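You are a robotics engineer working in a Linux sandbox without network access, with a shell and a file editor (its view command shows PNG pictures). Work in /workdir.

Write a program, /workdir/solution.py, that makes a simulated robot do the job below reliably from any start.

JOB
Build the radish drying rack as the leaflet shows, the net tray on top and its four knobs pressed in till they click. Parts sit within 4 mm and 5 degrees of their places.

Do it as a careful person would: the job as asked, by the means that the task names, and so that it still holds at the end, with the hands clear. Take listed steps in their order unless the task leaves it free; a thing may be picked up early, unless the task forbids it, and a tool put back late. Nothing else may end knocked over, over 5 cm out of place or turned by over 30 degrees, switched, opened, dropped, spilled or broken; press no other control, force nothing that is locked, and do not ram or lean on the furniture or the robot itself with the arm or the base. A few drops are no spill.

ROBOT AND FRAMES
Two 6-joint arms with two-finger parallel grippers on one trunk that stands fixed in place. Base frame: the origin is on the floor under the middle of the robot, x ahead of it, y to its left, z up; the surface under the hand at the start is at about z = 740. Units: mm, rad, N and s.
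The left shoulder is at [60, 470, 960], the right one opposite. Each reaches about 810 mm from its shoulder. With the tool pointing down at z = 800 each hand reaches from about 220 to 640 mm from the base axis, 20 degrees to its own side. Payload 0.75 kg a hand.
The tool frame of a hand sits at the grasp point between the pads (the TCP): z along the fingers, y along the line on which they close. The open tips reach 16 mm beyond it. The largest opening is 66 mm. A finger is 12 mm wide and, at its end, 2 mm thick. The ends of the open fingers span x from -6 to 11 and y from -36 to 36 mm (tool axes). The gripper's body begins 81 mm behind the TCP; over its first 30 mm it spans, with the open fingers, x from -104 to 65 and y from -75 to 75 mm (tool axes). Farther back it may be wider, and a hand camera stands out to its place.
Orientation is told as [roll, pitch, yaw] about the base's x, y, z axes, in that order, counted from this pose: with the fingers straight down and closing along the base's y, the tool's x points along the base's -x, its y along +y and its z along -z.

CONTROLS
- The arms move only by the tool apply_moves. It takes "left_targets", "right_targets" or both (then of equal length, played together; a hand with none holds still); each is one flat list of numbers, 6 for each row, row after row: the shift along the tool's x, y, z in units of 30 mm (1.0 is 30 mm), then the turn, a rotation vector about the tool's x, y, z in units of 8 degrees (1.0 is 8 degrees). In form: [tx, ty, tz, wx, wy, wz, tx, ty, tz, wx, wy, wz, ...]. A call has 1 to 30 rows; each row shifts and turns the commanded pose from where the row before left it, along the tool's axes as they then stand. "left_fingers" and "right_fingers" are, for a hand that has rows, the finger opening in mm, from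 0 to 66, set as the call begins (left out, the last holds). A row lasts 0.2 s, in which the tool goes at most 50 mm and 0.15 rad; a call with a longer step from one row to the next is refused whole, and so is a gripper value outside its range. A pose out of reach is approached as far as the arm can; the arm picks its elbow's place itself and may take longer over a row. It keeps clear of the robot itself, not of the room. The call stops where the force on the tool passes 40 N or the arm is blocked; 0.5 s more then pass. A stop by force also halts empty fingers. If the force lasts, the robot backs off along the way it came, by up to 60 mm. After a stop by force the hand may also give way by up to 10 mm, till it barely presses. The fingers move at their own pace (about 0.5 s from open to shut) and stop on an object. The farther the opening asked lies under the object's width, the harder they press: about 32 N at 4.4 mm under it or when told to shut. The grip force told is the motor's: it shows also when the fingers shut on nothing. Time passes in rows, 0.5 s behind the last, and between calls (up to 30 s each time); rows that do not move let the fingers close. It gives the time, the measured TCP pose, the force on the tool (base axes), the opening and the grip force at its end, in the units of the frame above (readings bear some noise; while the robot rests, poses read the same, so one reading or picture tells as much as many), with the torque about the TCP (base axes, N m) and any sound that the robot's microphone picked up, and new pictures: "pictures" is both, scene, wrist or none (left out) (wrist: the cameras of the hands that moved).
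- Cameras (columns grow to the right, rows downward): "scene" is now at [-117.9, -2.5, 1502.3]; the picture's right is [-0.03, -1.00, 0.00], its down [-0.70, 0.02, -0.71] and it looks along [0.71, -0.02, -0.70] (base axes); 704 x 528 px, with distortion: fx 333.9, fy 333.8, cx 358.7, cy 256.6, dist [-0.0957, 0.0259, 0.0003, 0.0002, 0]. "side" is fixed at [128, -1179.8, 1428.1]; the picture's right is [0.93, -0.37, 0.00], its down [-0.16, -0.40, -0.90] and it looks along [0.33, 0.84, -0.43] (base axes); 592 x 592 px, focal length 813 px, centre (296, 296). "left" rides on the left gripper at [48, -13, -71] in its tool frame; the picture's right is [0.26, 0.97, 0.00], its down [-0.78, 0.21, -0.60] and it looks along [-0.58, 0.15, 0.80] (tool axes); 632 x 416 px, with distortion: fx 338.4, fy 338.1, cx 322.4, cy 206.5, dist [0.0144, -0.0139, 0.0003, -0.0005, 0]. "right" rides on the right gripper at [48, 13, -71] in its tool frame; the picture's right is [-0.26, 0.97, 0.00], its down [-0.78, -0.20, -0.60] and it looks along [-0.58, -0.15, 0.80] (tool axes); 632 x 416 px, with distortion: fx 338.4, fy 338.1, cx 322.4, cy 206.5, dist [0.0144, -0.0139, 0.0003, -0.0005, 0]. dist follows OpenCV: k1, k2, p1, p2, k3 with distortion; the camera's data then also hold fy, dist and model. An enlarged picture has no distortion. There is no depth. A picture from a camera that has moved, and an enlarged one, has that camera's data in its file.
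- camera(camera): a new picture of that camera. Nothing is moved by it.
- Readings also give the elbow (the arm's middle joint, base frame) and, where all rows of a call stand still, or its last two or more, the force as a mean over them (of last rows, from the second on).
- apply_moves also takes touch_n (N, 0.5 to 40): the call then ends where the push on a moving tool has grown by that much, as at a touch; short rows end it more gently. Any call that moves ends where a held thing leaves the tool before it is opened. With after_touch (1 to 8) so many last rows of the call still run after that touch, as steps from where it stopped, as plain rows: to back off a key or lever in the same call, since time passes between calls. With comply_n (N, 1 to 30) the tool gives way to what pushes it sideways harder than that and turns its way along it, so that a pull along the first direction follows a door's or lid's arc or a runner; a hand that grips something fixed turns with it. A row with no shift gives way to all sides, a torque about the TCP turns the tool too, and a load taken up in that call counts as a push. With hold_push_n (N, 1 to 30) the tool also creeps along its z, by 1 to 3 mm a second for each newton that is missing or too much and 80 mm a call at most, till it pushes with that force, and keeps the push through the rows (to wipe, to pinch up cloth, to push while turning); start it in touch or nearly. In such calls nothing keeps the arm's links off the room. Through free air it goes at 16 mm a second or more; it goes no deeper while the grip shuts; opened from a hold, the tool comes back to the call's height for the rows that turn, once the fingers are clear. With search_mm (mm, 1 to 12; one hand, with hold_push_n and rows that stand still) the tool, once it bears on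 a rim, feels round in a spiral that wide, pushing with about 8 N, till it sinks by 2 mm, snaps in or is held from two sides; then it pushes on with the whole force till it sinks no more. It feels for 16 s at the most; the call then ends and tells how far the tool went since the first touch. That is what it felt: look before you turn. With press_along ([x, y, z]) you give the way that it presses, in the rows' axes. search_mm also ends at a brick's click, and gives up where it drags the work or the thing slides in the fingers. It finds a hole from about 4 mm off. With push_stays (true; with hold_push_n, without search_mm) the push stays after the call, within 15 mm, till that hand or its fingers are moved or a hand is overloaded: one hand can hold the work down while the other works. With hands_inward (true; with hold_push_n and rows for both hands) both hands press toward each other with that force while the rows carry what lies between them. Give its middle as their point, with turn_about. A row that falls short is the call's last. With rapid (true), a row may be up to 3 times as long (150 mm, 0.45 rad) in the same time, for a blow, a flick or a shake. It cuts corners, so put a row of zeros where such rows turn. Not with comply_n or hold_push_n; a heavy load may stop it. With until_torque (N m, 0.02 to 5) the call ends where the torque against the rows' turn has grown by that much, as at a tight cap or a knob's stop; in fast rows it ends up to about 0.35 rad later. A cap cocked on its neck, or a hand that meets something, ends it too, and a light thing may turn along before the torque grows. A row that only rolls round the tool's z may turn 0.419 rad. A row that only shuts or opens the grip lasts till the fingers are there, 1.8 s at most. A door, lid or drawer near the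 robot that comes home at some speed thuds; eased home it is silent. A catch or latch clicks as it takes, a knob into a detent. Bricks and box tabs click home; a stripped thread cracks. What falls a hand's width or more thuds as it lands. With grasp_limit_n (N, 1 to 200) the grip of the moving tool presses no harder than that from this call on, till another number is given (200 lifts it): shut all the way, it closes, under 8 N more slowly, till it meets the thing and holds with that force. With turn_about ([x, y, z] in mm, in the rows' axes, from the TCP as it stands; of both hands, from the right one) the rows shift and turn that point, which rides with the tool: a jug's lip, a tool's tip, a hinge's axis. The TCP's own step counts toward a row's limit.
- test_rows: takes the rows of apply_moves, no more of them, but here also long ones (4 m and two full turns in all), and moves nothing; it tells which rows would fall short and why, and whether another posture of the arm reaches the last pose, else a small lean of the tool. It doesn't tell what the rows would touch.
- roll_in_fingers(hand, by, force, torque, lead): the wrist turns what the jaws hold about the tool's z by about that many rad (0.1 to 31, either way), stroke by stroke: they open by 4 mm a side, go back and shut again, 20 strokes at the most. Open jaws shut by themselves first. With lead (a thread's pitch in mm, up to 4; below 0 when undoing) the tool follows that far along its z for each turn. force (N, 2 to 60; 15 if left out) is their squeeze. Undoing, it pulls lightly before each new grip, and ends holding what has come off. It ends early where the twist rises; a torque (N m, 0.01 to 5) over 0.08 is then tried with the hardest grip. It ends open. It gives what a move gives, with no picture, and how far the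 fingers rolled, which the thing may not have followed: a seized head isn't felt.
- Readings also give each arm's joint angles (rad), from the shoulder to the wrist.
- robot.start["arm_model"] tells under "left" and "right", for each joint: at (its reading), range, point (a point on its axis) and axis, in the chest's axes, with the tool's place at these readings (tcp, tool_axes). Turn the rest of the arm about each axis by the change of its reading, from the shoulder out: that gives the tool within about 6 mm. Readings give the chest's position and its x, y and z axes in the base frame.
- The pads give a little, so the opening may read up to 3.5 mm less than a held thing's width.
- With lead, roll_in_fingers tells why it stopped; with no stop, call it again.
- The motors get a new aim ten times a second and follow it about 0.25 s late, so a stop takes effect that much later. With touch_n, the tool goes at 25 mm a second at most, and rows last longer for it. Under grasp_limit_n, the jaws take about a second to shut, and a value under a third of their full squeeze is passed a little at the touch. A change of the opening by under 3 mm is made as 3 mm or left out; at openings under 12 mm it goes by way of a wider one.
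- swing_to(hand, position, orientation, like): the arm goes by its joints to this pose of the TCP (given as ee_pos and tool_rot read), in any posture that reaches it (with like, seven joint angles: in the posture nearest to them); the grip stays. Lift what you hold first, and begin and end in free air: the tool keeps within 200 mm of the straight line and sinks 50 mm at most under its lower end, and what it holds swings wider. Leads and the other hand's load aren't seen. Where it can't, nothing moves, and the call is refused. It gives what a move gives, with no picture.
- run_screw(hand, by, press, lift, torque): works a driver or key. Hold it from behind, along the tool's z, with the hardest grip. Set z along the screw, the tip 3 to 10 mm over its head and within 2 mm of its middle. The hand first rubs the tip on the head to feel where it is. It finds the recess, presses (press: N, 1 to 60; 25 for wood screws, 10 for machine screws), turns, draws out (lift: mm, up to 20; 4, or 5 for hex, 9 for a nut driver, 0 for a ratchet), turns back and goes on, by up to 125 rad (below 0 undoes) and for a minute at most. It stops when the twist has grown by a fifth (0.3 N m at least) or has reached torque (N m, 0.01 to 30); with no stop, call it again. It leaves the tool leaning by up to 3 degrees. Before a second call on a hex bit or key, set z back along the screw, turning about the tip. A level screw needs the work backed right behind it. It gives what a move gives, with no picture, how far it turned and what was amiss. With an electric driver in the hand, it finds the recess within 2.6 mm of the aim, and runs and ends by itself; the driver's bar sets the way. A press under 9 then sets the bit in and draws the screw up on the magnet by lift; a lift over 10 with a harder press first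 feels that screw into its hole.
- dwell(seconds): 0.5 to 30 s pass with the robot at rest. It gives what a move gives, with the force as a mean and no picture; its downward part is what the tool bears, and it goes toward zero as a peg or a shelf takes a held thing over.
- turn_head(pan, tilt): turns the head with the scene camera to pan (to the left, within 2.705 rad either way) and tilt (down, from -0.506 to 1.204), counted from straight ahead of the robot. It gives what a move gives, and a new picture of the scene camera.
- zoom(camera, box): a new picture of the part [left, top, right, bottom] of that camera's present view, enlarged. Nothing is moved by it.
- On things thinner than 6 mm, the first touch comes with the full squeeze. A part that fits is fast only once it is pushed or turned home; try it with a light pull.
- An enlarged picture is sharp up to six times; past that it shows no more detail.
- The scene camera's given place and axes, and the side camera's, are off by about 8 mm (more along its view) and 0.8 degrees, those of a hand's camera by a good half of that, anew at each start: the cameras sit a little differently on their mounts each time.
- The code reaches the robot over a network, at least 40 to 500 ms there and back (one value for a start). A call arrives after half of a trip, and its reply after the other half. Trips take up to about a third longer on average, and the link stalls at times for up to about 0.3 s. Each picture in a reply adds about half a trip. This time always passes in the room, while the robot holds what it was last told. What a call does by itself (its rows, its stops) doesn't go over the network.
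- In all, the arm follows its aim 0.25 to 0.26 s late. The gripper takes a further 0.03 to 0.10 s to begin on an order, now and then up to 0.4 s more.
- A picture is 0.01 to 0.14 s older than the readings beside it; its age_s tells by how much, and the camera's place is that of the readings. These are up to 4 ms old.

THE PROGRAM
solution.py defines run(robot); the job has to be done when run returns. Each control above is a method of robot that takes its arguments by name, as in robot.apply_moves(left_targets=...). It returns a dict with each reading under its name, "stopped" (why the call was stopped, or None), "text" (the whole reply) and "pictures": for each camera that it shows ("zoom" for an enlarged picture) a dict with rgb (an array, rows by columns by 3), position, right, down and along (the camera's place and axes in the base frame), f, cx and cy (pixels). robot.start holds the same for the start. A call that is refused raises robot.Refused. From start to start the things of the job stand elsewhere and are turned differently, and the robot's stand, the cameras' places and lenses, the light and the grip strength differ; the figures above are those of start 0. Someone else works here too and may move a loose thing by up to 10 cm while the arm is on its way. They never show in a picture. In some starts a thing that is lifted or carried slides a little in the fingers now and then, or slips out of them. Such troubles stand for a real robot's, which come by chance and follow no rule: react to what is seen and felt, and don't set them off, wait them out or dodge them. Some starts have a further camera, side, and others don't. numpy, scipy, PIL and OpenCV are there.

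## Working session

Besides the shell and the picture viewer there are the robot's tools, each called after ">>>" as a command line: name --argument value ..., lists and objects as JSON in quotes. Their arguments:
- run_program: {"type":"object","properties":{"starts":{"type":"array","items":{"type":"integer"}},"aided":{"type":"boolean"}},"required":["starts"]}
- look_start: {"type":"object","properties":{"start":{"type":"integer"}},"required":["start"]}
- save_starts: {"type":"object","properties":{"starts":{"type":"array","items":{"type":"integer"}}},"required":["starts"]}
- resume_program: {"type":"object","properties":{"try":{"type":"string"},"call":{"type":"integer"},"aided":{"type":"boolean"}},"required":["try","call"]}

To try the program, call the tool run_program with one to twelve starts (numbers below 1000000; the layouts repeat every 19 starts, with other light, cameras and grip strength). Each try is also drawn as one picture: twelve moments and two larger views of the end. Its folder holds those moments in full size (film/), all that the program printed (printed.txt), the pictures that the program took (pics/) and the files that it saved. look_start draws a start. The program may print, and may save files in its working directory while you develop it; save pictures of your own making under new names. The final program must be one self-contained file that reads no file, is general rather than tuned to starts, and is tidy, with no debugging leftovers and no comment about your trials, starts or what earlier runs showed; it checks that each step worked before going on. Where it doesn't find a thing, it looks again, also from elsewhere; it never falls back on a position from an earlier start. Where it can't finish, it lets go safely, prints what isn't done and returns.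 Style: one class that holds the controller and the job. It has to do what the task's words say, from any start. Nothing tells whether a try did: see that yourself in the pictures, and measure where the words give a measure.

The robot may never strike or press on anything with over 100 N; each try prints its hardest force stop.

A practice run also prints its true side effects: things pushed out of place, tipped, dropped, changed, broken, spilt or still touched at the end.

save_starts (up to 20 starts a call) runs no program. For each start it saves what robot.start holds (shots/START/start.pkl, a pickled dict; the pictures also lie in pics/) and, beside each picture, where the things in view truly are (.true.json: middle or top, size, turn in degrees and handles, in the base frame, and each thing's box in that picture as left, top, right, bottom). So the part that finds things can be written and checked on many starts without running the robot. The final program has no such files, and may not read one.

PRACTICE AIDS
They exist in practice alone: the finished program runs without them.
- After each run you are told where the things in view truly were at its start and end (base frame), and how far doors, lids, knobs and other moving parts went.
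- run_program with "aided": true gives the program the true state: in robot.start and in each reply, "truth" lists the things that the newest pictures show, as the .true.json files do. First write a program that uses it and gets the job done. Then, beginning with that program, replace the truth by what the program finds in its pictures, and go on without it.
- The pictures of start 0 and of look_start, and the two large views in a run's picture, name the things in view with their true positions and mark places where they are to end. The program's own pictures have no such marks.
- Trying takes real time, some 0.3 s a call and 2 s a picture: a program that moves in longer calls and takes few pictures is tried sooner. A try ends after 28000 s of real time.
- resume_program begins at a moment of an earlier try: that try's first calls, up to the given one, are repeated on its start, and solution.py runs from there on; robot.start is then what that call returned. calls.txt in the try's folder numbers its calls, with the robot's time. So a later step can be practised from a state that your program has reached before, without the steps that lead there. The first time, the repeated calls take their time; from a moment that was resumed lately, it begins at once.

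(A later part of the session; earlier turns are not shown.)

```bash
cd /workdir && cat src/dd_search.py src/d_parts.py
```

```text
# ---------------------------------------------------------------- finding the parts

CELL = 4.0
PLAN = np.stack(np.meshgrid(np.arange(170, 960, CELL), np.arange(-800, 801, CELL), indexing="ij"), -1)
MIDDLE = (np.abs(PLAN[..., 0] - 520) < 240) & (np.abs(PLAN[..., 1]) < 520)
LOOKS = np.array([(0, 0, 0), (-0.1, 0.35, 0.5), (-0.25, 0.46, 0.42), (-0.3, 0.42, 0.28), (-0.6, 0.5, 0.45),
                  (0.05, 0.17, 0.12), (-0.15, -0.41, 0.46), (-0.25, 1.0, 0.16), (-0.55, 0.17, 0.12)], np.float32)
LOOK_SPREAD = np.array([0.25, 0.11, 0.1], np.float32)
WOOD = [BAMBOO, BROWN, BOARD, HOLE]


def plan_pixels(view, height):
    """Where the cells of the plan, at a height above the table, lie in a view."""
    return project(view, np.dstack([PLAN, np.full(PLAN.shape[:2], TABLE_Z + height)]))


def balance(view):
    """Adds to a view its tints, told against the table's."""
    looks, pixels = tint(cv2.GaussianBlur(view.rgb, (0, 0), 0.8)), plan_pixels(view, 0)
    middle = sample(looks, pixels)[MIDDLE & inside(view, pixels)]
    bluer = middle[:, 1:].sum(1) <= np.percentile(middle[:, 1:].sum(1), 50)
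    view.looks = looks - np.median(middle[bluer], axis=0)
    return view


def materials_at(view, pixels):
    """For each of an array of pixels, the share in which it looks like each material."""
    gaps = (((sample(view.looks, pixels)[:, :, None] - LOOKS) / LOOK_SPREAD) ** 2).sum(-1)
    shares = np.exp((gaps.min(-1, keepdims=True) - gaps) / 2)
    return shares / shares.sum(-1, keepdims=True) * inside(view, pixels)[..., None]


def table_cells(view):
    """The cells of the plan that show the bare table, and all that lie on the table."""
    bare = materials_at(view, plan_pixels(view, 0))[..., TABLE] > 0.5
    _, patches = cv2.connectedComponents(grown(~grown(~bare, 10), 10).astype(np.uint8))
    top = np.isin(patches, patches[MIDDLE]) & (patches > 0)
    rim = cv2.convexHull(np.argwhere(top)[:, ::-1].astype(np.int32))
    return bare, cv2.fillConvexPoly(np.zeros(top.shape, np.uint8), rim, 1) > 0


def grown(mask, by, cell=CELL):
    """A mask widened by so many mm."""
    return cv2.distanceTransform((~mask).astype(np.uint8), cv2.DIST_L2, 3) <= by / cell


def covered(view, things, height):
    """The cells of the plan that these things cover in the view."""
    rays = sight_rays(view, plan_pixels(view, height).reshape(-1, 2))
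    return (cast(things, place_of(view.camera), rays)[3] >= 0).reshape(PLAN.shape[:2])


def clutter(view, things, bare):
    """The cells of the plan that show something large besides the table and these things."""
    return grown(~grown(bare | covered(view, things, 0), 28), 28)


def material_plan(view, things, height):
    """The materials' shares at a height above the table, apart from these things."""
    return materials_at(view, plan_pixels(view, height)) * ~covered(view, things, height)[..., None]


def best_outline(layers, table):
    """The pose on the table that best fits a pattern of rectangular bands, each (plan, outer, inner half sizes)."""
    cells = np.stack(np.meshgrid(*[CELL * np.arange(-46, 47)] * 2, indexing="ij"), -1)
    best = (-np.inf, None)
    for angle in np.radians(np.arange(-90, 90, 5)):
        local, score = np.abs(cells @ about_z(angle)[:2, :2]), 10.0 * table
        for plan, outer, inner in layers:
            band = (np.all(local < outer, -1) & ~np.all(local < inner, -1)).astype(np.float32)
            score += cv2.filter2D(plan.astype(np.float32), -1, band / band.sum(), borderType=cv2.BORDER_CONSTANT)
        place = PLAN.reshape(-1, 2)[score.argmax()]
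        best = max(best, (score.max(), pose((*place, TABLE_Z), about_z(angle))), key=lambda b: b[0])
    return best[1]


def seek_tray(view, things, table, kind, height):
    """The likeliest pose on the table above which this tray stands at a height."""
    plan = material_plan(view, things, height + 22)
    wood = plan[..., [BAMBOO, BROWN]].sum(-1)
    floor = plan[..., {METAL: [METAL, DARK], BAMBOO: WOOD, NET: [NET]}[FLOORS[kind]]].sum(-1)
    layers = [(wood, (115, 73), (105, 63)), (floor, (92, 50), 0), (-0.4 * wood, (148, 106), (138, 96))]
    return best_outline(layers, table)


def seek_board(view, things, table):
    """The likeliest pose of a peg board that is not among these things."""
    plan = material_plan(view, things, 16)
    wood = plan[..., WOOD].sum(-1) - 0.5 * plan[..., BAMBOO] + 0.5 * plan[..., [METAL, DARK]].sum(-1)  # it may glare
    layers = [(wood, (142, 19), 0), (0.5 * (plan[..., TABLE] - wood), (168, 46), (156, 34))]
    return best_outline(layers, ~grown(~table, 40))


def likeliest(view, things, guesses):
    """Of guesses, each a list of things, the one that makes the scene most like the view."""
    extent = project(view, skins(sum(guesses, [])))
    low, high = extent.min(0).clip(0, view.size), extent.max(0).clip(0, view.size) + 1
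    step = max(1.5, np.sqrt(np.prod(high - low) / 6000))
    pixels = np.mgrid[low[0]:high[0]:step, low[1]:high[1]:step].reshape(2, -1).T
    eye, rays = place_of(view.camera), sight_rays(view, pixels)
    seen = sample(view.looks, pixels[None])[0]
    depth, behind, _, _ = cast(things, eye, rays)
    misses = []
    for guess in guesses:
        reach, material, _, owner = cast(guess, eye, rays)
        material = np.where((owner >= 0) & (reach < depth + 3), material, behind)
        misses.append(np.minimum((((seen - LOOKS[material]) / LOOK_SPREAD) ** 2).sum(1), 16).sum())
    return guesses[int(np.argmin(misses))]


def borne_out(view, things, guess):
    """Draws a guess, whose first thing bears the others, onto the view; tells whether its edges are there."""
    groups, _ = fit([view], things + guess, [(guess[0], leeway(guess[0], 6, 3))], wanted=guess)
    share, count = agreement(groups)
    return share > 0.55 and count > 8


def sharpest(view, things, guesses):
    """Of guesses, each a list of things that are well placed, the one with which most edges are found."""
    scores = []
    for guess in guesses:
        groups = visible_edges(view, things + guess, things + guess, 3)
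        for group in groups:
            find_edges(group, 2)
        share, count = agreement(groups, within=1.8)
        scores.append((share - 0.45) * count)
    return guesses[int(np.argmax(scores))]


def occupants(view, things, holder, kind, seats, choose):
    """The posts or knobs that stand in a holder's seats; choose tells which of some guesses is best."""
    guesses = [part(kind, pose(seat), holder) for seat in seats]
    present = list(guesses)
    for guess in sorted(guesses, key=lambda g: -place_of(g)[0]) * 2:
        present = [other for other in present if other is not guess]
        present += choose(view, things + present, [[], [guess]])
    return present


def find_trays(view, table, kinds):
    """The trays of these kinds: stacked on their posts as far as the rack is built, or loose."""
    things = []
    for tier, kind in reversed(list(enumerate(TRAYS))):
        if kind not in kinds or of_kind(things, kind):
            continue
        guesses = [[part(kind, seek_tray(view, things, table, kind, 0))]]
        if tier:
            guesses.append(rack(seek_tray(view, things, table, kind, tier * TIER), tier + 1))
        guesses = [guess for guess in guesses if borne_out(view, things, guess)]
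        if guesses:
            things += likeliest(view, things, guesses)
    return things


def find_board(view, things, table, known):
    """One more peg board with its posts, or nothing; at a known pose it may also be hidden."""
    def with_posts(board):
        return [board] + occupants(view, things + [board], board, "post", HOLES, likeliest)

    sought, guesses = seek_board(view, things, table), []
    known = [T for T in known if all(np.linalg.norm((T - b.T)[:3, 3]) > 120 for b in of_kind(things, "board"))]
    for k, T in enumerate(known + [sought @ pose((shift, 0, 0)) for shift in (0, -48, 48)]):
        board = part("board", T)
        if borne_out(view, things, with_posts(board)):
            guesses.append(with_posts(board))
        elif k < len(known):
            guesses.append(with_posts(part("board", T)))
    return likeliest(view, things, guesses + [[]]) if guesses else []


def find_kit(view, table, kinds, boards):
    """The trays of these kinds and the boards, last seen at these poses, with the posts and knobs in them."""
    things = find_trays(view, table, kinds)
    for _ in range(COUNTS["board"]):
        things += find_board(view, things, table, boards)
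    for base in of_kind(things, TRAYS[0]):
        top = top_tray(things, base)
        things += occupants(view, things, top, fastener(top), CORNERS, sharpest)
    return things


def strange_patches(view, things, materials, least):
    """Rays to the patches of these materials, over least mm², that the things do not account for; largest first."""
    eye = place_of(view.camera)
    step = 3.0 * view.f / (1.3 * (eye[2] - TABLE_Z))
    pixels = np.mgrid[0:view.size[0]:step, 0:view.size[1]:step].T
    expected = cast(things, eye, sight_rays(view, pixels.reshape(-1, 2)))[1].reshape(pixels.shape[:2])
    strange = materials_at(view, pixels)[..., materials].sum(-1) > 0.6
    strange &= ~grown(np.isin(expected, materials), 4.5, 3.0)
    _, _, stats, centres = cv2.connectedComponentsWithStats(strange.astype(np.uint8))
    areas = 9 * stats[:, cv2.CC_STAT_AREA]
    return sight_rays(view, step * centres[[k for k in np.argsort(-areas) if k and least < areas[k] < 25 * least]])


def find_stray(view, things, table, kind):
    """One more post or knob that lies on the table, a tray or a board, or nothing."""
    materials, middle, least = ([RED], 7.0, 90) if kind == "knob" else (WOOD, POST_BODY / 2, 250)
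    eye, radius = place_of(view.camera), WIDTHS[kind] / 2
    levels = {0, 16} | {round(place_of(tray)[2] - TABLE_Z + FLOOR_TOP) for tray in of_kind(things, *TRAYS)}
    for ray in strange_patches(view, things, materials, least):
        guesses = [[]]
        for level in levels:
            place = eye + ray * (TABLE_Z + level + radius - eye[2]) / ray[2]
            below = cast(things, place, unit(np.array([(0.3, 0.2, -1), (-0.3, -0.2, -1), (0.2, -0.3, -1)])))[0].min()
            if np.abs(PLAN[table] - place[:2]).max(1).min() < CELL and 0.6 * radius < below < 1.07 * radius + 5:
                guesses += [[part(kind, laid(place, heading) @ pose((0, 0, -middle)))]
                            for heading in np.radians(np.arange(90, 450 if kind == "knob" else 270, 20))]
                if kind == "knob":
                    guesses.append([part(kind, pose(place + (KNOB_HEAD - radius) * UP, TOOL_DOWN))])
        found = likeliest(view, things, guesses) if guesses[1:] else []
        if found and borne_out(view, things, found):
            return found
    return []


# ---------------------------------------------------------------- the kit

TRAY_HEIGHT, POST_BODY, PEG = 32.0, 58.0, 12.0
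TIER = TRAY_HEIGHT + POST_BODY
WALL_TOP, FLOOR_TOP = 27.1, 7.7
POST_RADIUS, KNOB_RADIUS, KNOB_HEAD = 9.47, 11.65, 19.15
CORNERS = [np.array([x, y, TRAY_HEIGHT]) for x in (-110, 110) for y in (-68, 68)]
HOLES = [np.array([x, 0, 16.0]) for x in range(-120, 121, 48)]
FLOORS = {"drip tray": METAL, "slatted tray": BAMBOO, "net tray": NET}
TRAYS = list(FLOORS)
COUNTS = {"post": 8, "knob": 4, "board": 2} | dict.fromkeys(TRAYS, 1)
WIDTHS = {"post": 2 * POST_RADIUS, "knob": 2 * KNOB_RADIUS} | dict.fromkeys(TRAYS, 8.0)
WEIGHTS = {"post": 0.15, "knob": 0.1} | dict.fromkeys(TRAYS, 2.0)  # N; the table bears the rest of the drip tray
LOWER_PEG = [(0, -11.8, BAMBOO), (4.7, -11.8, BAMBOO), (5.9, -10.6, BAMBOO)]


def tray_shape(floor):
    bush = [(0, 0, BROWN), (13.42, 0, BROWN), (13.42, 31.8, BROWN), (7.7, 31.8, BROWN),
            (6.15, 30.5, HOLE), (6.15, 18.8, HOLE), (0, 18.8, HOLE)]
    walls = [block((-101, 101), (y - 4, y + 4), (4.1, WALL_TOP), BAMBOO) for y in (-68, 68)]
    walls += [block((x - 4, x + 4), (-59, 59), (4.1, WALL_TOP), BAMBOO) for x in (-110, 110)]
    bands = [band for x, y, _ in CORNERS for band in lathe(bush, x, y)]
    if floor != BAMBOO:
        return shape(bands, walls + [block((-106, 106), (-64, 64), (4, FLOOR_TOP), floor)])
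    slats = [block((x - 5.9, x + 5.9), (-64, 64), (4.85, FLOOR_TOP), floor) for x in 17.63 * np.arange(-5, 6)]
    return shape(bands, walls, fine=slats)


def post_shape():
    half = LOWER_PEG + [(5.9, 0, BAMBOO), (POST_RADIUS, 0, BAMBOO)]
    return shape(lathe(half + [(r, POST_BODY - z, m) for r, z, m in half[::-1]]))


def knob_shape():
    head = [(5.9, 0), (10.9, 0), (KNOB_RADIUS, 3.6), (KNOB_RADIUS, 14.15), (9.05, KNOB_HEAD), (0, KNOB_HEAD)]
    return shape(lathe(LOWER_PEG + [(r, z, RED) for r, z in head]))


def board_shape():
    holes = [band for x, _, z in HOLES for band in lathe([(6.43, z + 0.05, HOLE), (0, z + 0.05, HOLE)], x)]
    return shape(holes, [block((-142, 142), (-20, 20), (0, 16), BOARD)])


def skin(form, pitch=7.0):
    """Points spread over a shape's edges and round faces."""
    points = [np.linspace(a, b, int(np.linalg.norm(b - a) / pitch) + 2) for a, b in [*form.lines, *form.details]]
    for x, y, r0, z0, r1, z1, _ in form.bands:
        for r, z in np.linspace((r0, z0), (r1, z1), int(abs(z1 - z0) / pitch) + 2):
            phi = np.linspace(0, 2 * np.pi, int(r) + 2)
            points.append(np.c_[x + r * np.cos(phi), y + r * np.sin(phi), np.full(len(phi), z)])
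    points = np.concatenate(points)
    points = points[np.argsort(-points[:, 2], kind="stable")]
    return points[np.unique(np.round(points / 5), axis=0, return_index=True)[1]]


SHAPES = {kind: tray_shape(floor) for kind, floor in FLOORS.items()}
SHAPES.update({"post": post_shape(), "knob": knob_shape(), "board": board_shape()})
SKINS = {kind: skin(form) for kind, form in SHAPES.items()}
SKINS["board"] = np.r_[SKINS["board"], [(x, y, 16) for x in range(-135, 136, 9) for y in (-14, -7, 0, 7, 14)]]
BOXES = {kind: block(*zip(form.low, form.high), DARK) for kind, form in SHAPES.items()}


def part(kind, T, parent=None):
    """A part; trays and boards have their origin underneath, posts and knobs above the lower peg."""
    return frame(T, parent, SHAPES[kind], kind=kind)


def of_kind(things, *kinds):
    return [thing for thing in things if thing.kind in kinds]


def skins(things):
    return np.concatenate([np.zeros((0, 3))] + [carry(world(thing), SKINS[thing.kind]) for thing in things])


def foot(thing):
    """The point of a part that meets its seat first."""
    return np.zeros(3) if thing.kind in TRAYS else -PEG * UP


def grip_on(post):
    """The point on the axis of a post in a hand at which it is held."""
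    return inverse(post.T)[2, 3] * UP


def fastener(tray):
    """The kind of part that goes into a tray's corners."""
    return "knob" if tray.kind == TRAYS[-1] else "post"


def rack(T, tiers):
    """The parts of a rack that stands at T and is built up to so many trays, the top one last."""
    things = [part(TRAYS[0], T)]
    for kind in TRAYS[1:tiers]:
        below = things[-1]
        things += [part("post", pose(corner), below) for corner in CORNERS] + [part(kind, pose(TIER * UP), below)]
    return things


def laid(place, heading):
    """The pose of a post or knob that lies with its top toward heading."""
    return pose(place, about_z(heading) @ about_y(np.pi / 2))


def resting_poses(kind, spot):
    """Poses in which a part lies at a spot on the table."""
    if kind in TRAYS:
        return [pose(spot, about_z(turn)) for turn in np.radians((90, 45, 135, 0))]
    return [laid(spot + WIDTHS[kind] / 2 * UP, heading) for heading in np.radians((180, 90, -90, 0))]


def set_down(kind, T):
    """The pose T, raised or lowered till the part touches the table."""
    return shifted(T, (TABLE_Z - carry(T, SKINS[kind])[:, 2].min()) * UP)


def top_tray(things, base):
    return max(of_kind(family(things, base), *TRAYS), key=lambda tray: TRAYS.index(tray.kind))


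def standing_in(things, tray, corner):
    """The post or knob in a tray's corner, or None."""
    return next((t for t in things if t.parent is tray and np.linalg.norm(t.T[:3, 3] - corner) < 10), None)


def is_lying(thing):
    return abs(world(thing)[2, 2]) < 0.7


def leeway(thing, shift, turn):
    """The spread of a thing that may have shifted and turned on what it rests on."""
    if not is_lying(thing):
        return spread((shift, shift, 0), (0, 0, turn))
    propped = abs(world(thing)[2, 2]) > 0.05
    return spread((0.6 * shift * propped, shift, shift), (4 * turn, 2 * turn * propped, 0))
```

```bash
cd /workdir && cat my/mk.py && cat my/calls.py | head -40 && ls runs | tail -30 && cat dev/u1.py
```

```text
import sys
run,g,n,F=sys.argv[1],int(sys.argv[2]),int(sys.argv[3]),float(sys.argv[4])
open('/workdir/solution.py','w').write(f'''
import pickle,numpy as np
from scipy.spatial.transform import Rotation as Ro
def run(robot):
    log=pickle.load(open('/workdir/runs/{run}/log.pkl','rb'))
    a='left' if 'left_targets' in log[{g}][1] else 'right'
    def show(i,r):
        p=np.array(r[a+'_ee_pos']);R=Ro.from_euler('xyz',r[a+'_tool_rot']).as_matrix()@np.diag([-1,1,-1])
        ks=[np.array(t['centre']) for t in r.get('truth',[]) if 'knob' in t['name']]
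        mv=[c for c in ks if all(np.linalg.norm(c-c0)>3 for c0 in ks0)]
        print(i,r['t'],p.round(),'w',r[a+'_gripper_width'],r[a+'_gripper_force'],(r['stopped'] or '')[:18],r.get('heard') or '',*[f'{{c}} tool{{(R.T@(c-p)).round()}}' for c in mv[:1]],[(t['yaw'],t['tilt']) for t in r.get('truth',[]) if mv and np.allclose(t['centre'],mv[0])][:1])
    ks0=[np.array(t['centre']) for t in log[{g}-1][2]['truth'] if 'knob' in t['name']]
    for i in range({g},{n}+1):
        name,k,_=log[i];k=dict(k)
        if name!='apply_moves': continue
        if k.get('grasp_limit_n') in (4,200): k['grasp_limit_n']={F}
        r=robot.apply_moves(**k)
        if i in ({g},{n}-2,{n}-1,{n}) or r["stopped"]: show(i,r)
        if r['stopped']: break
    show('dwell',robot.dwell(seconds=3))
''')
import pickle,numpy as np,sys,glob
d,a,n0,n1=sys.argv[1:5]
log=pickle.load(open(glob.glob(f'/workdir/runs/{d}*')[0]+'/log.pkl','rb'))
for i in range(int(n0),int(n1)+1):
    nm,k,r=log[i]
    if a+'_ee_pos' not in r: continue
    T=np.reshape(k.get(a+'_targets',[]),(-1,6))
    print(i,nm[:5],len(T),'sum',np.round(T[:,:3].sum(0)*30,1),k.get(a+'_fingers'),k.get('grasp_limit_n'),'|',r['t'],r[a+'_ee_pos'],np.round(np.degrees(r[a+'_tool_rot']),1),'w',r[a+'_gripper_width'],r[a+'_gripper_force'],'F',r[a+'_ft_force'],r['stopped'],r.get('heard'))
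    if r.get('truth') and len(sys.argv)>5: print('    ',[(t['name'][:6],t['centre'],t['tilt']) for t in r['truth'] if 'tray' in t['name'] or t['centre'][2]>850])
075_start136
075_start137
075_start138
075_start139
075_start140
076_start124
077_start135
077_start141
077_start142
077_start143
077_start144
077_start145
077_start146
077_start147
077_start148
077_start149
077_start150
077_start151
078_start115
079_start115
080_start120
081_start105
081_start115
081_start120
081_start124
081_start144
081_start147
081_start45
081_start89
082_start124
_X=X
class X(_X):
    def __init__(s,robot):
        super().__init__(robot)
        s.__dict__.update(pickle.load(open('/workdir/runs/074_start124/state_734.pkl','rb')));s.missed=[]
```

```bash
cd /workdir && cat src/g_plans.py && cat my/s1.py my/s2.py
```

```text
# ---------------------------------------------------------------- grips and plans

BACK_OFF, HOVER = 45.0, 30.0
SPINS = [pose(turn=about_z(angle)) for angle in np.radians(np.arange(0, 360, 15))]
TCP, FINGERTIP = np.zeros(3), np.array([6, 0, 16.2])
FAIR_COST, NO_PLAN = 5.0, SimpleNamespace(cost=np.inf)
DICE = np.random.default_rng(0)


def alike(kind, T):
    """The poses in which a part looks as it does at T."""
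    return [T @ spin for spin in (SPINS[::12] if kind in TRAYS else SPINS)]


def pinch(place, heading, tilt, room):
    """The hand that pinches at place and reaches no farther than room below it; tilt in degrees."""
    R = leaning(heading, tilt)
    corner = max(-R[2, 0] * (x - 1.5) for x in (-5, 9))
    return pose(place, R) @ pose((-1.5, 0, -max(2.0, 16.2 + (room - corner) / R[2, 2])))


def opening_for(load):
    """How wide the fingers open round a load that has its pose in the hand."""
    if load.kind in TRAYS:
        return 28.0
    return min(66.0, 2 * np.abs(carry(load.T, SKINS[load.kind])[:, 1]).max() + (19 if load.kind == "post" else 13))


def grasps(thing, makeshift):
    """Ways to take a thing where it is: for each, its cost and the hand poses that give the same hold.

    Makeshift ways pinch a lying part askew or by one end; they serve only to lay it elsewhere.
    """
    T, kind = world(thing), thing.kind
    if kind in TRAYS:
        walls = [((x, 68 * s, WALL_TOP), 0, (x / 40) ** 2) for s in (-1, 1) for x in (0, -30, 30, -60, 60)]
        walls += [((110 * s, y, WALL_TOP), np.pi / 2, 0.6 + (y / 40) ** 2) for s in (-1, 1) for y in (0, -30, 30)]
        return [(cost + abs(tilt) / 40, [T @ pinch(place, heading + flip, tilt, WALL_TOP - FLOOR_TOP - 3)])
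                for place, heading, cost in walls for flip in (0, np.pi) for tilt in (0, 12, -12, 24, -24, 36, -33, 44)]
    if is_lying(thing):
        ways = [(0, 0, 9.5 if kind == "knob" else 42, tilt)
                for tilt in (-38, -33, -25, -12, 0, 12, 25, 33, 39, 45, 50, 54)]
        if kind == "knob" and makeshift:
            ways += [(FAIR_COST, skew, 9.5 if abs(skew) < 60 else 3.7, tilt)
                     for skew in range(-75, 91, 15) if skew for tilt in (0, 25, 39, 45, 50)]
            ways += [(FAIR_COST, 0, middle, tilt) for middle in (3, 15) for tilt in (39, 43, 47, 51)]
        elif makeshift:
            ways += [(FAIR_COST, 0, middle, tilt) for middle in (3, 16, 29, 55) for tilt in (-35, 0, 25, 39, 45, 52)]
        axis, room = bearing(T[:, 2]), WIDTHS[kind] / 2 - 2.2
        return [(cost, [pinch(carry(T, middle * UP), axis + np.radians(skew) + flip, tilt, room)])
                for cost, skew, middle, tilt in ways for flip in (0, np.pi)]
    height = 9.5 if kind == "knob" else 46
    T = T if T[2, 2] > 0 else T @ pose(KNOB_HEAD * UP, TOOL_DOWN)
    return [(abs(tilt - 20) / 40, [T @ spin @ pinch(height * UP, 0, tilt, height - 2.2) for spin in SPINS])
            for tilt in (0, 10, 18, 26, 34, 42, 50, -20, -35)]


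def posture_cost(q):
    """Grows near the joints' limits and with a twisted wrist; the roll needs room, as a part may lie a bit turned."""
    room = np.minimum(q - JOINT_LOW, JOINT_HIGH - q) / (1, 1, 1, 1, 1, 3)
    return (0.06 / (room + 0.04) + 200 * (0.035 - room).clip(0)).sum() + 0.3 * abs(q[3]) + 0.05 * abs(q[5])


def best_station(arm, poses, points, load, whim=0.0):
    """Of the hand poses for taking or leaving a load, the cheapest that can be come to and left: (cost, pose).

    With some whim it is not always the same one.
    """
    reachable, opening = [], opening_for(load) if load else 0
    for T in poses:
        if T[2, 2] > 0.25 or np.linalg.norm(T[:3, 3] - arm.shoulder) > 800:
            continue
        joints = []
        for P in (T, shifted(T, HOVER * UP), T @ pose(-BACK_OFF * UP)):
            joints.append(joints_for(arm, P, 0.012))
            if joints[-1] is None:
                break
        else:
            strain = max(0.0, (shoulder_load(joints[0], load) - EASY_LOAD) / 700) ** 2
            glare = 4 * max(0.0, (T @ arm.camera.T)[2, 2] + 0.25)  # a camera that looks upward sees little
            reachable.append((max(map(posture_cost, joints)) + strain + glare + whim * DICE.random(), T, joints))
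    best = (np.inf, None)
    for cost, T, (at, above, behind) in sorted(reachable, key=lambda r: r[0]):
        if cost >= best[0]:
            break
        gap = clearance(arm, at, points, opening, low=True)
        if gap > 3:
            gap = min(gap, clearance(arm, behind, points, opening), clearance(arm, above, points, opening) + 3)
        if gap > 3:
            best = min(best, (cost + max(0.0, 12 / gap - 0.6), T), key=lambda b: b[0])
    return best


def best_leaving(arm, kind, hold, goal, points, whim=0.0):
    """The cheapest hand pose for leaving a part at goal, given its pose in the hand: (cost, pose)."""
    return best_station(arm, [T @ inverse(hold) for T in alike(kind, goal)], points, part(kind, hold), whim)


def vantage(arm, T, points):
    """The hand pose above T from which the camera sees where the load is to go; drawn back for a slanting post."""
    above = shifted(T, HOVER * UP)
    camera = above @ arm.camera.T
    _, down, ahead = carry(inverse(camera), (T @ arm.held.T)[:3, 3])
    behind = shifted(above, 1.3 * min(0, down + 0.55 * ahead) * unit(camera[:3, 2] * (1, 1, 0)))
    q = joints_for(arm, behind) if arm.held.kind == "post" else None
    return above if q is None or clearance(arm, q, points, arm.width, arm.held) < 6 else behind


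def takings(arms, thing, points, makeshift=False):
    """The ways to take a thing that are open among these points, each with cost, arm and hold; the cheapest first."""
    holders = [arm for arm in arms if arm.held is thing]
    ways = [SimpleNamespace(cost=0.0, thing=thing, arm=arm, hold=thing.T) for arm in holders]
    for (cost, poses), arm in itertools.product([] if holders else grasps(thing, makeshift), arms):
        more, T = best_station(arm, poses, points, part(thing.kind, inverse(poses[0]) @ world(thing)))
        if T is not None:
            ways.append(SimpleNamespace(cost=cost + more, thing=thing, arm=arm, hold=inverse(T) @ world(thing)))
    return sorted(ways, key=lambda way: way.cost)


def best_move(ways, goal, points, whim=0.0):
    """Of the ways to take a thing, the cheapest for leaving it at goal; with some whim, not always the same one."""
    best = NO_PLAN
    for way in ways:
        cost = way.cost + whim * DICE.random()
        if cost < best.cost:
            cost += best_leaving(way.arm, way.thing.kind, way.hold, goal, points)[0]
        if cost < best.cost:
            best = SimpleNamespace(**vars(way) | {"cost": cost})
    return best


def gap_around(T, points):
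    """How far the points stay, seen from above, from a tray at T."""
    beyond = np.abs(carry(inverse(T), points)[:, :2]) - SHAPES[TRAYS[0]].high[:2]
    return np.linalg.norm(beyond.clip(0), axis=1).min(initial=1000)


def sweep(start, goal, step):
    """The poses of a tray that slides from start to goal by the shorter turn, step mm apart at its corners."""
    turn = wrap(2 * (bearing(goal[:, 0]) - bearing(start[:, 0]))) / 2
    shift = goal[:3, 3] - start[:3, 3]
    count = int((np.linalg.norm(shift) + 130 * abs(turn)) / step) + 2
    return [pose(start[:3, 3] + share * shift, about_z(share * turn) @ start[:3, :3])
            for share in np.linspace(0, 1, count)]


def in_the_way(poses, points, gap):
    """Whether a tray that goes through these poses comes nearer to the points than gap, and than it starts."""
    gaps = [gap_around(T, points) for T in poses]
    return min(gaps) < min(gap, gaps[0] - 0.5) or gaps[-1] < gap


def best_slide(ways, goal, points):
    """Of the ways to take a tray, the cheapest for sliding it to goal."""
    best = NO_PLAN
    for way in ways:
        cost = way.cost
        for T in sweep(world(way.thing), goal, 50)[:0:-1]:
            if cost < best.cost:
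                more = best_station(way.arm, [T @ inverse(way.hold)], points, part(way.thing.kind, way.hold))[0]
                cost = max(cost, way.cost + more)
        if cost < best.cost:
            best = SimpleNamespace(**vars(way) | {"cost": cost})
    return best


def site_cost(arms, T, points):
    """How awkward it is to build the rack at T among these points."""
    corners, gap = carry(T, CORNERS), gap_around(T, points)
    reach = np.min([np.linalg.norm((corners - arm.shoulder)[:, :2], axis=1) for arm in arms], axis=0).max()
    if gap < 8 or reach > 690:
        return np.inf
    return max(0, reach - 590) / 25 + max(0, 390 - corners[:, 0].min()) / 30 + max(0, 70 / gap - 1.5)


def building_costs(arms, T, ways, points):
    """The costs of bringing each tray, given the ways to take it, and each knob to a rack at T."""
    built = rack(T, len(TRAYS))
    for kind in TRAYS[::-1]:
        level = built.index(of_kind(built, kind)[0])
        if kind in ways:
            bring = best_move if level else best_slide
            yield bring(ways[kind], world(built[level]), np.r_[points, skins(built[:level])]).cost
    hold = inverse(pinch(9.5 * UP, 0, 65, 9))
    for corner in CORNERS:
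        goal = world(built[-1]) @ pose(corner)
        yield min(best_leaving(arm, "knob", hold, goal, np.r_[points, skins(built)])[0] for arm in arms)


def same_stand(A, B):
    """Whether trays at these poses stand alike."""
    return np.abs(np.sort(carry(A, CORNERS), 0) - np.sort(carry(B, CORNERS), 0)).max() < 15


def ordered_corners(tray):
    """A tray's corners, the two on the left first and of each two the far one first."""
    corners = sorted(CORNERS, key=lambda corner: -carry(world(tray), corner)[1])
    return [corner for two in (corners[:2], corners[2:])
            for corner in sorted(two, key=lambda corner: -carry(world(tray), corner)[0])]


import pickle,numpy as np,glob,re
from scipy.spatial.transform import Rotation as Ro
np.set_printoptions(precision=0,suppress=True,linewidth=200)
for f in sorted(glob.glob('/workdir/runs/0[6-9]*/dbg.txt')):
    for m in re.finditer(r'\[(\d+) \d+s\] !!! the (knob|post) slipped out of the (\w+) hand',open(f).read()):
        n,kind,a=int(m[1]),m[2],m[3];d=f[:-8]
        try: log=pickle.load(open(d+'/log.pkl','rb'))
        except Exception as e: print(d,e);continue
        print(d[-12:],n,kind,a)
        for i in range(n-2,min(n+4,len(log))):
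            nm,k,r=log[i]
            if a+'_ee_pos' not in r: continue
            p=np.array(r[a+'_ee_pos']);R=Ro.from_euler('xyz',r[a+'_tool_rot']).as_matrix()@np.diag([-1,1,-1])
            ks=[np.array(t['centre']) for t in r.get('truth',[]) if kind in t['name']]
            if i==n-2: ks0=ks
            mv=[c for c in ks if i==n-2 and np.linalg.norm(c-p)<40 or all(np.linalg.norm(c-c0)>3 for c0 in ks0)]
            print('  ',i,'%.1f'%r['t'],len(k.get(a+'_targets',[]))//6,p,'z',np.round(R[:,2]*100),'w',r[a+'_gripper_width'],r[a+'_gripper_force'],(r['stopped'] or '')[:18],r.get('heard') or '',*[f'{c} tool{R.T@(c-p)}' for c in mv[:2]])
import re,glob,numpy as np,sys
out={}
for f in sorted(sum([glob.glob(f'/workdir/runs/{p}*/dbg.txt') for p in sys.argv[1:]],[])):
    kind=None
    for l in open(f):
        m=re.search(r'(MOVE|PUT BACK) (\w+)',l)
        if m: kind=m[2]
        m=re.search(r'hold (?:[lr] )?((?:-?\d+\.\d ){6})a=(\d\.\d\d)/(\d+)',l)
        if m and kind: out.setdefault((kind,'look' if ' look ' in l else 'lift'),[]).append((float(m[2]),int(m[3]),f[14:27],l.split()[0],m[1]))
for k,v in sorted(out.items()):
    a=np.array([x[0] for x in v]);print(k,len(v),np.percentile(a,[0,1,5,25,50]).round(2),[x[:4] for x in sorted(v)[:4]])
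```

```bash
cd /workdir && python my/mk.py 072_start115 115 120 8 && grep -n "slid\|slipped\|!!!" runs/081_*/dbg.txt | cut -c1-170 | head -50
```

```text
runs/081_start115/dbg.txt:310:[607 1042s] !!! the knob slipped out of the left hand < send<drive<travel<leave<leave<move<move
runs/081_start115/dbg.txt:366:[739 1266s] !!! a knob is not to be found < fill_corner<advance<advance
runs/081_start115/dbg.txt:368:[758 1320s] !!! a knob is not to be found < fill_corner<advance<advance
runs/081_start115/dbg.txt:370:[776 1367s] !!! a knob is not to be found < fill_corner<advance<advance
runs/081_start115/dbg.txt:372:[794 1416s] !!! a knob is not to be found < fill_corner<advance<advance
runs/081_start115/dbg.txt:866:[1831 3001s] !!! a knob is not to be found < fill_corner<advance<advance
runs/081_start115/dbg.txt:868:[1849 3048s] !!! a knob is not to be found < fill_corner<advance<advance
runs/081_start115/dbg.txt:870:[1867 3096s] !!! a knob is not to be found < fill_corner<advance<advance
runs/081_start115/dbg.txt:872:[1885 3144s] !!! a knob is not to be found < fill_corner<advance<advance
runs/081_start115/dbg.txt:874:[1903 3191s] !!! a knob is not to be found < fill_corner<advance<advance
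runs/081_start115/dbg.txt:876:[1921 3239s] !!! a knob is not to be found < fill_corner<advance<advance
runs/081_start115/dbg.txt:878:[1939 3287s] !!! a knob is not to be found < fill_corner<advance<advance
runs/081_start115/dbg.txt:880:[1957 3334s] !!! a knob is not to be found < fill_corner<advance<advance
runs/081_start115/dbg.txt:882:[1975 3382s] !!! a knob is not to be found < fill_corner<advance<advance
runs/081_start120/dbg.txt:52:[119 383s] !!! the right arm cannot reach < reach<set_base<set_base<advance<advance
runs/081_start124/dbg.txt:21:[50 188s] !!! the knob is not where it was < look<look<seize<seize<move<move<lay_aside
runs/081_start124/dbg.txt:31:[67 246s] !!! the left arm stopped: stopped in row 3 (left hand): the held thing left the tool; the commanded pose is now the measured one < 
runs/081_start124/dbg.txt:350:[651 1157s] !!! the left arm stopped: stopped in row 7 (left hand): the held thing left the tool; the commanded pose is now the measured one
runs/081_start144/dbg.txt:346:[672 1231s] !!! the knob is not where it was < look<look<seize<seize<move<move<fill_corner
runs/081_start147/dbg.txt:309:[606 1216s] !!! the net tray is not where it was < look<look<seize<seize<move<move<stack
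runs/081_start45/dbg.txt:392:[748 1171s] !!! a knob is out of reach < fill_corner<advance<advance
runs/081_start45/dbg.txt:394:[757 1192s] !!! a knob is out of reach < fill_corner<advance<advance
runs/081_start45/dbg.txt:396:[764 1211s] !!! a knob is out of reach < fill_corner<advance<advance
runs/081_start45/dbg.txt:398:[771 1230s] !!! a knob is out of reach < fill_corner<advance<advance
runs/081_start45/dbg.txt:598:[1165 1778s] !!! the post is not where it was < look<look<leave<leave<move<move<lay_aside
runs/081_start45/dbg.txt:634:[1252 1948s] !!! the post is not where it was < look<look<seize<seize<move<move<fill_corner
runs/081_start45/dbg.txt:698:[1385 2171s] !!! the post is not where it was < look<look<seize<seize<move<move<fill_corner
runs/081_start45/dbg.txt:702:[1406 2239s] !!! the post is not where it was < look<look<seize<seize<move<move<fill_corner
runs/081_start45/dbg.txt:706:[1427 2306s] !!! the post is not where it was < look<look<seize<seize<move<move<fill_corner
runs/081_start45/dbg.txt:710:[1448 2373s] !!! the post is not where it was < look<look<seize<seize<move<move<fill_corner
runs/081_start45/dbg.txt:714:[1470 2442s] !!! the post is not where it was < look<look<seize<seize<move<move<fill_corner
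runs/081_start45/dbg.txt:718:[1492 2512s] !!! the post is not where it was < look<look<seize<seize<move<move<fill_corner
runs/081_start45/dbg.txt:722:[1513 2579s] !!! the post is not where it was < look<look<seize<seize<move<move<fill_corner
runs/081_start45/dbg.txt:726:[1534 2646s] !!! the post is not where it was < look<look<seize<seize<move<move<fill_corner
runs/081_start45/dbg.txt:730:[1555 2713s] !!! the post is not where it was < look<look<seize<seize<move<move<fill_corner
runs/081_start89/dbg.txt:59:[139 433s] !!! the knob is not where it was < look<look<leave<leave<move<move<lay_aside
```

>>> resume_program --try "072_start115" --call 114 --aided true

```text
start 115: the program ran to its end; ended at 358 s after 7 calls; force stops 0; side effects: rack knob2 is still touched; picture: runs/083_start115/film.png
truly, at the start (base frame, mm): drip tray middle [592.0, -52.0, 756.0], turned 73.0 degrees; slatted tray middle [666.0, 328.0, 756.0], turned 61.0 degrees; net tray middle [526.0, -505.0, 756.0], turned -72.0 degrees; bamboo post middle [486.0, 127.0, 785.0], turned -90.0 degrees; bamboo post middle [486.0, -267.0, 785.0], turned -90.0 degrees; bamboo post middle [534.0, 127.0, 785.0], turned -90.0 degrees; bamboo post middle [534.0, -267.0, 785.0], turned -90.0 degrees; bamboo post middle [582.0, 127.0, 785.0], turned -90.0 degrees; bamboo post middle [582.0, -267.0, 785.0], turned -90.0 degrees; bamboo post middle [630.0, 127.0, 785.0], turned -90.0 degrees; bamboo post middle [630.0, -267.0, 785.0], turned -90.0 degrees; corner knob middle [365.0, -60.0, 752.0], turned -105.0 degrees; corner knob middle [461.0, -310.0, 752.0], turned 130.0 degrees; corner knob middle [443.0, 60.0, 752.0], turned -88.0 degrees; corner knob middle [426.0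, -148.0, 752.0], turned 107.0 degrees; peg board middle [510.0, -267.0, 748.0], turned -90.0 degrees
truly, at the end (base frame, mm): drip tray middle [592.0, -52.0, 756.0], turned 73.0 degrees; slatted tray middle [666.0, 328.0, 756.0], turned 61.0 degrees; net tray middle [526.0, -505.0, 756.0], turned -72.0 degrees; bamboo post middle [486.0, 127.0, 785.0], turned -90.0 degrees; bamboo post middle [486.0, -267.0, 785.0], turned -90.0 degrees; bamboo post middle [534.0, 127.0, 785.0], turned -90.0 degrees; bamboo post middle [534.0, -267.0, 785.0], turned -90.0 degrees; bamboo post middle [582.0, 127.0, 785.0], turned -90.0 degrees; bamboo post middle [582.0, -267.0, 785.0], turned -90.0 degrees; bamboo post middle [630.0, 127.0, 785.0], turned -90.0 degrees; bamboo post middle [630.0, -267.0, 785.0], turned -90.0 degrees; corner knob middle [408.0, 292.0, 752.0], turned -89.0 degrees; corner knob middle [461.0, -310.0, 752.0], turned 130.0 degrees; corner knob middle [448.0, 490.0, 788.0], turned 103.0 degrees; corner knob middle [382.0, -699.0, 752.0], turned 91.0 degrees; peg board middle [510.0, 127.0, 748.0], turned -90.0 degrees
115 343.9 [444.  66. 759.] w 23.2 7.6   []
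118 347.6 [446.  64. 792.] w 23.2 8.0   [444.  58. 785.] tool[-6. -1.  7.] [(-31.0, 89)]
119 348.4 [445.  64. 792.] w 23.2 7.7   [444.  58. 786.] tool[-6. -1.  6.] [(-31.0, 89)]
120 354.3 [445. 490. 796.] w 23.0 7.3   [449. 490. 788.] tool[-4.  0.  8.] [(104.0, 92)]
dwell 357.9 [444. 490. 795.] w 23.0 7.9   [448. 490. 788.] tool[-4.  0.  7.] [(103.0, 92)]
```

```bash
cd /workdir && python my/mk.py 072_start120 56 63 8
```

```text
(no output)
```

>>> resume_program --try "072_start120" --call 55 --aided true

```text
start 120: the program ran to its end; ended at 231 s after 9 calls; force stops 0; side effects: rack knob0 is still touched; picture: runs/084_start120/film.png
truly, at the start (base frame, mm): drip tray middle [564.0, 6.0, 756.0], turned 1.0 degrees; slatted tray middle [486.0, 343.0, 756.0], turned 165.0 degrees; net tray middle [536.0, -404.0, 756.0], turned 177.0 degrees; bamboo post middle [496.0, 159.0, 785.0], turned -79.0 degrees; bamboo post middle [506.0, -231.0, 785.0], turned -93.0 degrees; bamboo post middle [543.0, 168.0, 785.0], turned -79.0 degrees; bamboo post middle [554.0, -233.0, 785.0], turned -93.0 degrees; bamboo post middle [590.0, 178.0, 785.0], turned -79.0 degrees; bamboo post middle [602.0, -235.0, 785.0], turned -93.0 degrees; bamboo post middle [638.0, 187.0, 785.0], turned -79.0 degrees; bamboo post middle [650.0, -238.0, 785.0], turned -93.0 degrees; corner knob middle [376.0, -68.0, 752.0], turned -49.0 degrees; corner knob middle [465.0, -133.0, 752.0], turned 38.0 degrees; corner knob middle [339.0, 174.0, 752.0], turned 123.0 degrees; corner knob middle [359.0, -383.0, 752.0], turned 83.0 degrees; peg board middle [520.0, 164.0, 748.0], turned -79.0 degrees
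truly, at the end (base frame, mm): drip tray middle [564.0, 6.0, 756.0], turned 1.0 degrees; slatted tray middle [486.0, 343.0, 756.0], turned 165.0 degrees; net tray middle [536.0, -404.0, 756.0], turned 177.0 degrees; bamboo post middle [496.0, 159.0, 785.0], turned -79.0 degrees; bamboo post middle [506.0, -231.0, 785.0], turned -93.0 degrees; bamboo post middle [543.0, 168.0, 785.0], turned -79.0 degrees; bamboo post middle [554.0, -233.0, 785.0], turned -93.0 degrees; bamboo post middle [590.0, 178.0, 785.0], turned -79.0 degrees; bamboo post middle [602.0, -235.0, 785.0], turned -93.0 degrees; bamboo post middle [638.0, 187.0, 785.0], turned -79.0 degrees; bamboo post middle [650.0, -238.0, 785.0], turned -93.0 degrees; corner knob middle [416.0, -655.0, 790.0], turned 149.0 degrees; corner knob middle [465.0, -133.0, 752.0], turned 38.0 degrees; corner knob middle [339.0, 174.0, 752.0], turned 123.0 degrees; corner knob middle [359.0, -383.0, 752.0], turned 83.0 degrees; peg board middle [530.0, -232.0, 748.0], turned -93.0 degrees
56 211.0 [374. -66. 758.] w 23.0 6.2   []
61 223.5 [ 439. -618.  878.] w 22.1 8.6   [ 441. -618.  875.] tool[-2.  0.  4.] [(166.0, 91)]
62 226.0 [ 414. -656.  794.] w 22.1 8.5   [ 416. -655.  791.] tool[-2.  1.  3.] [(150.0, 91)]
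63 227.1 [ 414. -656.  794.] w 22.1 8.8   [ 416. -655.  790.] tool[-2.  1.  4.] [(149.0, 91)]
dwell 231.1 [ 413. -655.  794.] w 22.1 8.1   [ 416. -655.  790.] tool[-3.  1.  4.] [(149.0, 91)]
```

```bash
cd /workdir && sed -n 300,318p runs/081_start115/dbg.txt | cut -c1-230; python my/calls.py 081_start115 left 598 608 | cut -c1-220; sed -n 24,34p runs/081_start124/dbg.txt | cut -c1-230;  sed -n 344,353p runs/081_start124/dbg.txt | cut -c1-230
```

```text
[590 1002s]   left OK 0.1 -0.1 89.7 tilt 0.3
[595 1010s] survey {} drip tray 477,-62,0; board 498,-281,-0; board 506,113,0; knob 351,-174,12; knob 409,272,12; knob 437,42,12; knob 447,-321,12 built 11
[595 1010s] MOVE knob 408.7 271.9 751.6 -> 561.5 35.5 954.3 left cost 2.9 tilt-in-hand 90
[597 1023s]   look l knob rel 0.4 0.6 0.3 moved 0.3 0.6 0.0 a=0.92/85 all=0.92/85 
[598 1024s]     square n=1 off -0.2 -0.3 0.1
[601 1027s]     settle z=18.4 n=1 off 0.1 0.1 -0.5 F 0.5 -0.4 1.5
[602 1029s]   grip 23.2
[605 1032s]     lift n=3 1.5 -0.7 30.9 F 2.2 -2.2 -1.6
[606 1033s]   look l   hold 1.8 0.3 13.1 -0.1 -1.2 -0.2 a=0.87/100 w=23.2 tilt 90 t91 z770 
[607 1042s] HEARD thud
[607 1042s] !!! the knob slipped out of the left hand < send<drive<travel<leave<leave<move<move
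[626 1093s] survey {'knob': 2} drip tray 477,-62,0; board 498,-281,-0; board 506,114,0; knob 351,-174,12; knob 447,-321,12 built 11
[626 1093s] MOVE knob 350.7 -174.3 751.6 -> 351.5 -30.3 954.3 right cost 4.1 tilt-in-hand 51
[628 1100s]   look r knob rel 0.2 1.0 0.4 moved 0.1 0.6 0.0 a=0.71/69 all=0.71/69 
[628 1100s]     neighbour drip tray -0.1 1.1 0.0 -0.0 0.0 0.4
[628 1100s]     square n=0 off -0.2 -0.1 0.8
[630 1103s]     settle z=20.5 n=0 off 0.0 0.3 0.8 F -1.0 -0.5 2.6
[631 1106s]   grip 23.2
[634 1109s]     lift n=3 1.1 -0.7 31.1 F 1.2 2.0 -2.3
598 apply 2 sum [ 3.2 -3.2  6.9] None None | 1023.8 [404.2, 287.8, 796.4] [ 0.2  1.2 -2.5] w 35.3 0.1 F [-0.5, 1.1, 1.0] None None
599 apply 2 sum [-0.5 -0.3 18.7] None None | 1024.8 [405.1, 286.9, 778.6] [ 0.2  0.8 -2.4] w 35.3 0.0 F [0.6, -0.8, -0.3] None None
600 apply 3 sum [ 0.4  0.7 18.8] None None | 1026.0 [404.9, 287.2, 759.3] [ 0.2  0.8 -2.4] w 35.3 0.0 F [-0.1, -0.5, 1.7] None None
601 apply 1 sum [ 0.6 -0.   1.5] None None | 1026.8 [404.4, 287.3, 757.3] [ 0.2  0.8 -2.4] w 35.3 0.1 F [0.5, -0.4, 1.5] None None
602 apply 2 sum [0. 0. 0.] 0 4 | 1028.7 [403.4, 287.5, 756.2] [ 0.1  0.8 -2.5] w 23.2 3.5 F [1.9, 0.0, 2.9] None None
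603 apply 2 sum [ -7.1  -3.  -12.5] None None | 1029.7 [404.1, 287.1, 760.3] [ 0.6  1.9 -2.5] w 23.2 3.7 F [-0.8, 1.2, -0.5] None None
604 apply 2 sum [ -2.3  -1.1 -13.4] None None | 1030.7 [404.8, 286.7, 769.7] [ 0.9  2.5 -2.5] w 23.5 0.1 F [0.3, -0.1, -2.7] None None
605 apply 5 sum [  6.1   2.3 -14.4] None None | 1032.3 [404.9, 286.7, 787.4] [ 0.6  1.9 -2.6] w 23.2 3.8 F [2.2, -2.2, -1.6] None None
606 apply 1 sum [0. 0. 0.] None None | 1033.1 [404.4, 286.9, 787.3] [ 0.6  2.  -2.6] w 23.2 3.7 F [3.3, -1.5, -2.2] None None
607 apply 30 sum [ -21.2 -163.8 -169.2] None None | 1041.5 [445.5, 121.3, 1006.0] [-36.6  35.4  19.2] w 0.0 14.5 F [-0.4, 1.0, -0.4] stopped in row 30 (left hand): the held thing left the tool; the commanded pose is now 
608 apply 2 sum [0. 0. 0.] 40 None | 1042.7 [445.5, 121.3, 1006.1] [-36.6  35.4  19.2] w 40.0 0.0 F [-0.1, 0.7, 0.1] None None
[58 235s]   look l knob rel -0.6 0.2 0.1 moved -0.5 -0.1 0.0 a=0.96/85 all=0.96/85 
[58 235s]     neighbour drip tray 1.2 0.1 0.0 0.0 -0.0 -0.0
[58 235s]     neighbour knob -0.0 -0.6 -0.2 -1.8 -0.0 -0.0
[58 235s]     neighbour knob 0.0 0.3 -0.2 -0.9 -0.0 0.0
[59 237s]     square n=1 off -0.3 0.0 -0.2
[64 241s]     settle z=19.9 n=3 off -0.0 -0.2 1.0 F -1.3 2.4 -0.4
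[65 243s]   grip 23.4
[67 246s] !!! the left arm stopped: stopped in row 3 (left hand): the held thing left the tool; the commanded pose is now the measured one < send<slide<lift<lift<move<move<lay_aside
[74 260s] survey {} net tray 480,-506,0; slatted tray 448,398,0; drip tray 458,-74,-0; board 420,-268,0; board 522,182,-0; knob 375,-2,12; knob 296,-111,12; knob 344,-59,12; knob 383,98,12 built 1
[74 260s] MOVE knob 343.9 -59.4 751.6 -> 410.0 260.0 751.6 left cost 1.6 tilt-in-hand 78
[77 300s]   look l knob rel -0.1 0.1 0.1 moved -0.1 -0.1 0.0 a=0.96/84 all=0.96/84 
[639 1142s]   look l knob rel -0.1 -0.4 0.0 moved 0.1 -0.5 0.0 a=0.93/86 all=0.93/86 
[640 1143s]     square n=1 off -0.2 -0.7 0.2
[645 1148s]     settle z=19.9 n=3 off 0.4 0.0 1.8 F 0.1 -0.4 -1.3
[646 1150s]   grip 23.4
[649 1154s]     lift n=3 0.1 0.5 29.4 F 2.7 -1.6 -1.6
[650 1154s]   look l   hold -0.2 0.1 -0.6 -0.0 -0.1 -0.1 a=0.76/105 w=23.4 tilt 90 t90 z781 
[651 1157s] !!! the left arm stopped: stopped in row 7 (left hand): the held thing left the tool; the commanded pose is now the measured one < send<drive<travel<leave<leave<move<move
[658 1168s] survey {} drip tray 502,-49,0; board 421,-268,0; board 523,182,0; knob 375,-1,12; knob 296,-111,12; knob 355,259,12 built 12
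[658 1168s] MOVE knob 355.2 259.3 751.6 -> 408.5 40.2 954.3 left cost 3.4 tilt-in-hand 65
[661 1186s]   look l knob rel -1.0 0.1 0.4 moved -0.9 -0.2 -0.0 a=0.96/73 all=0.96/73 
```

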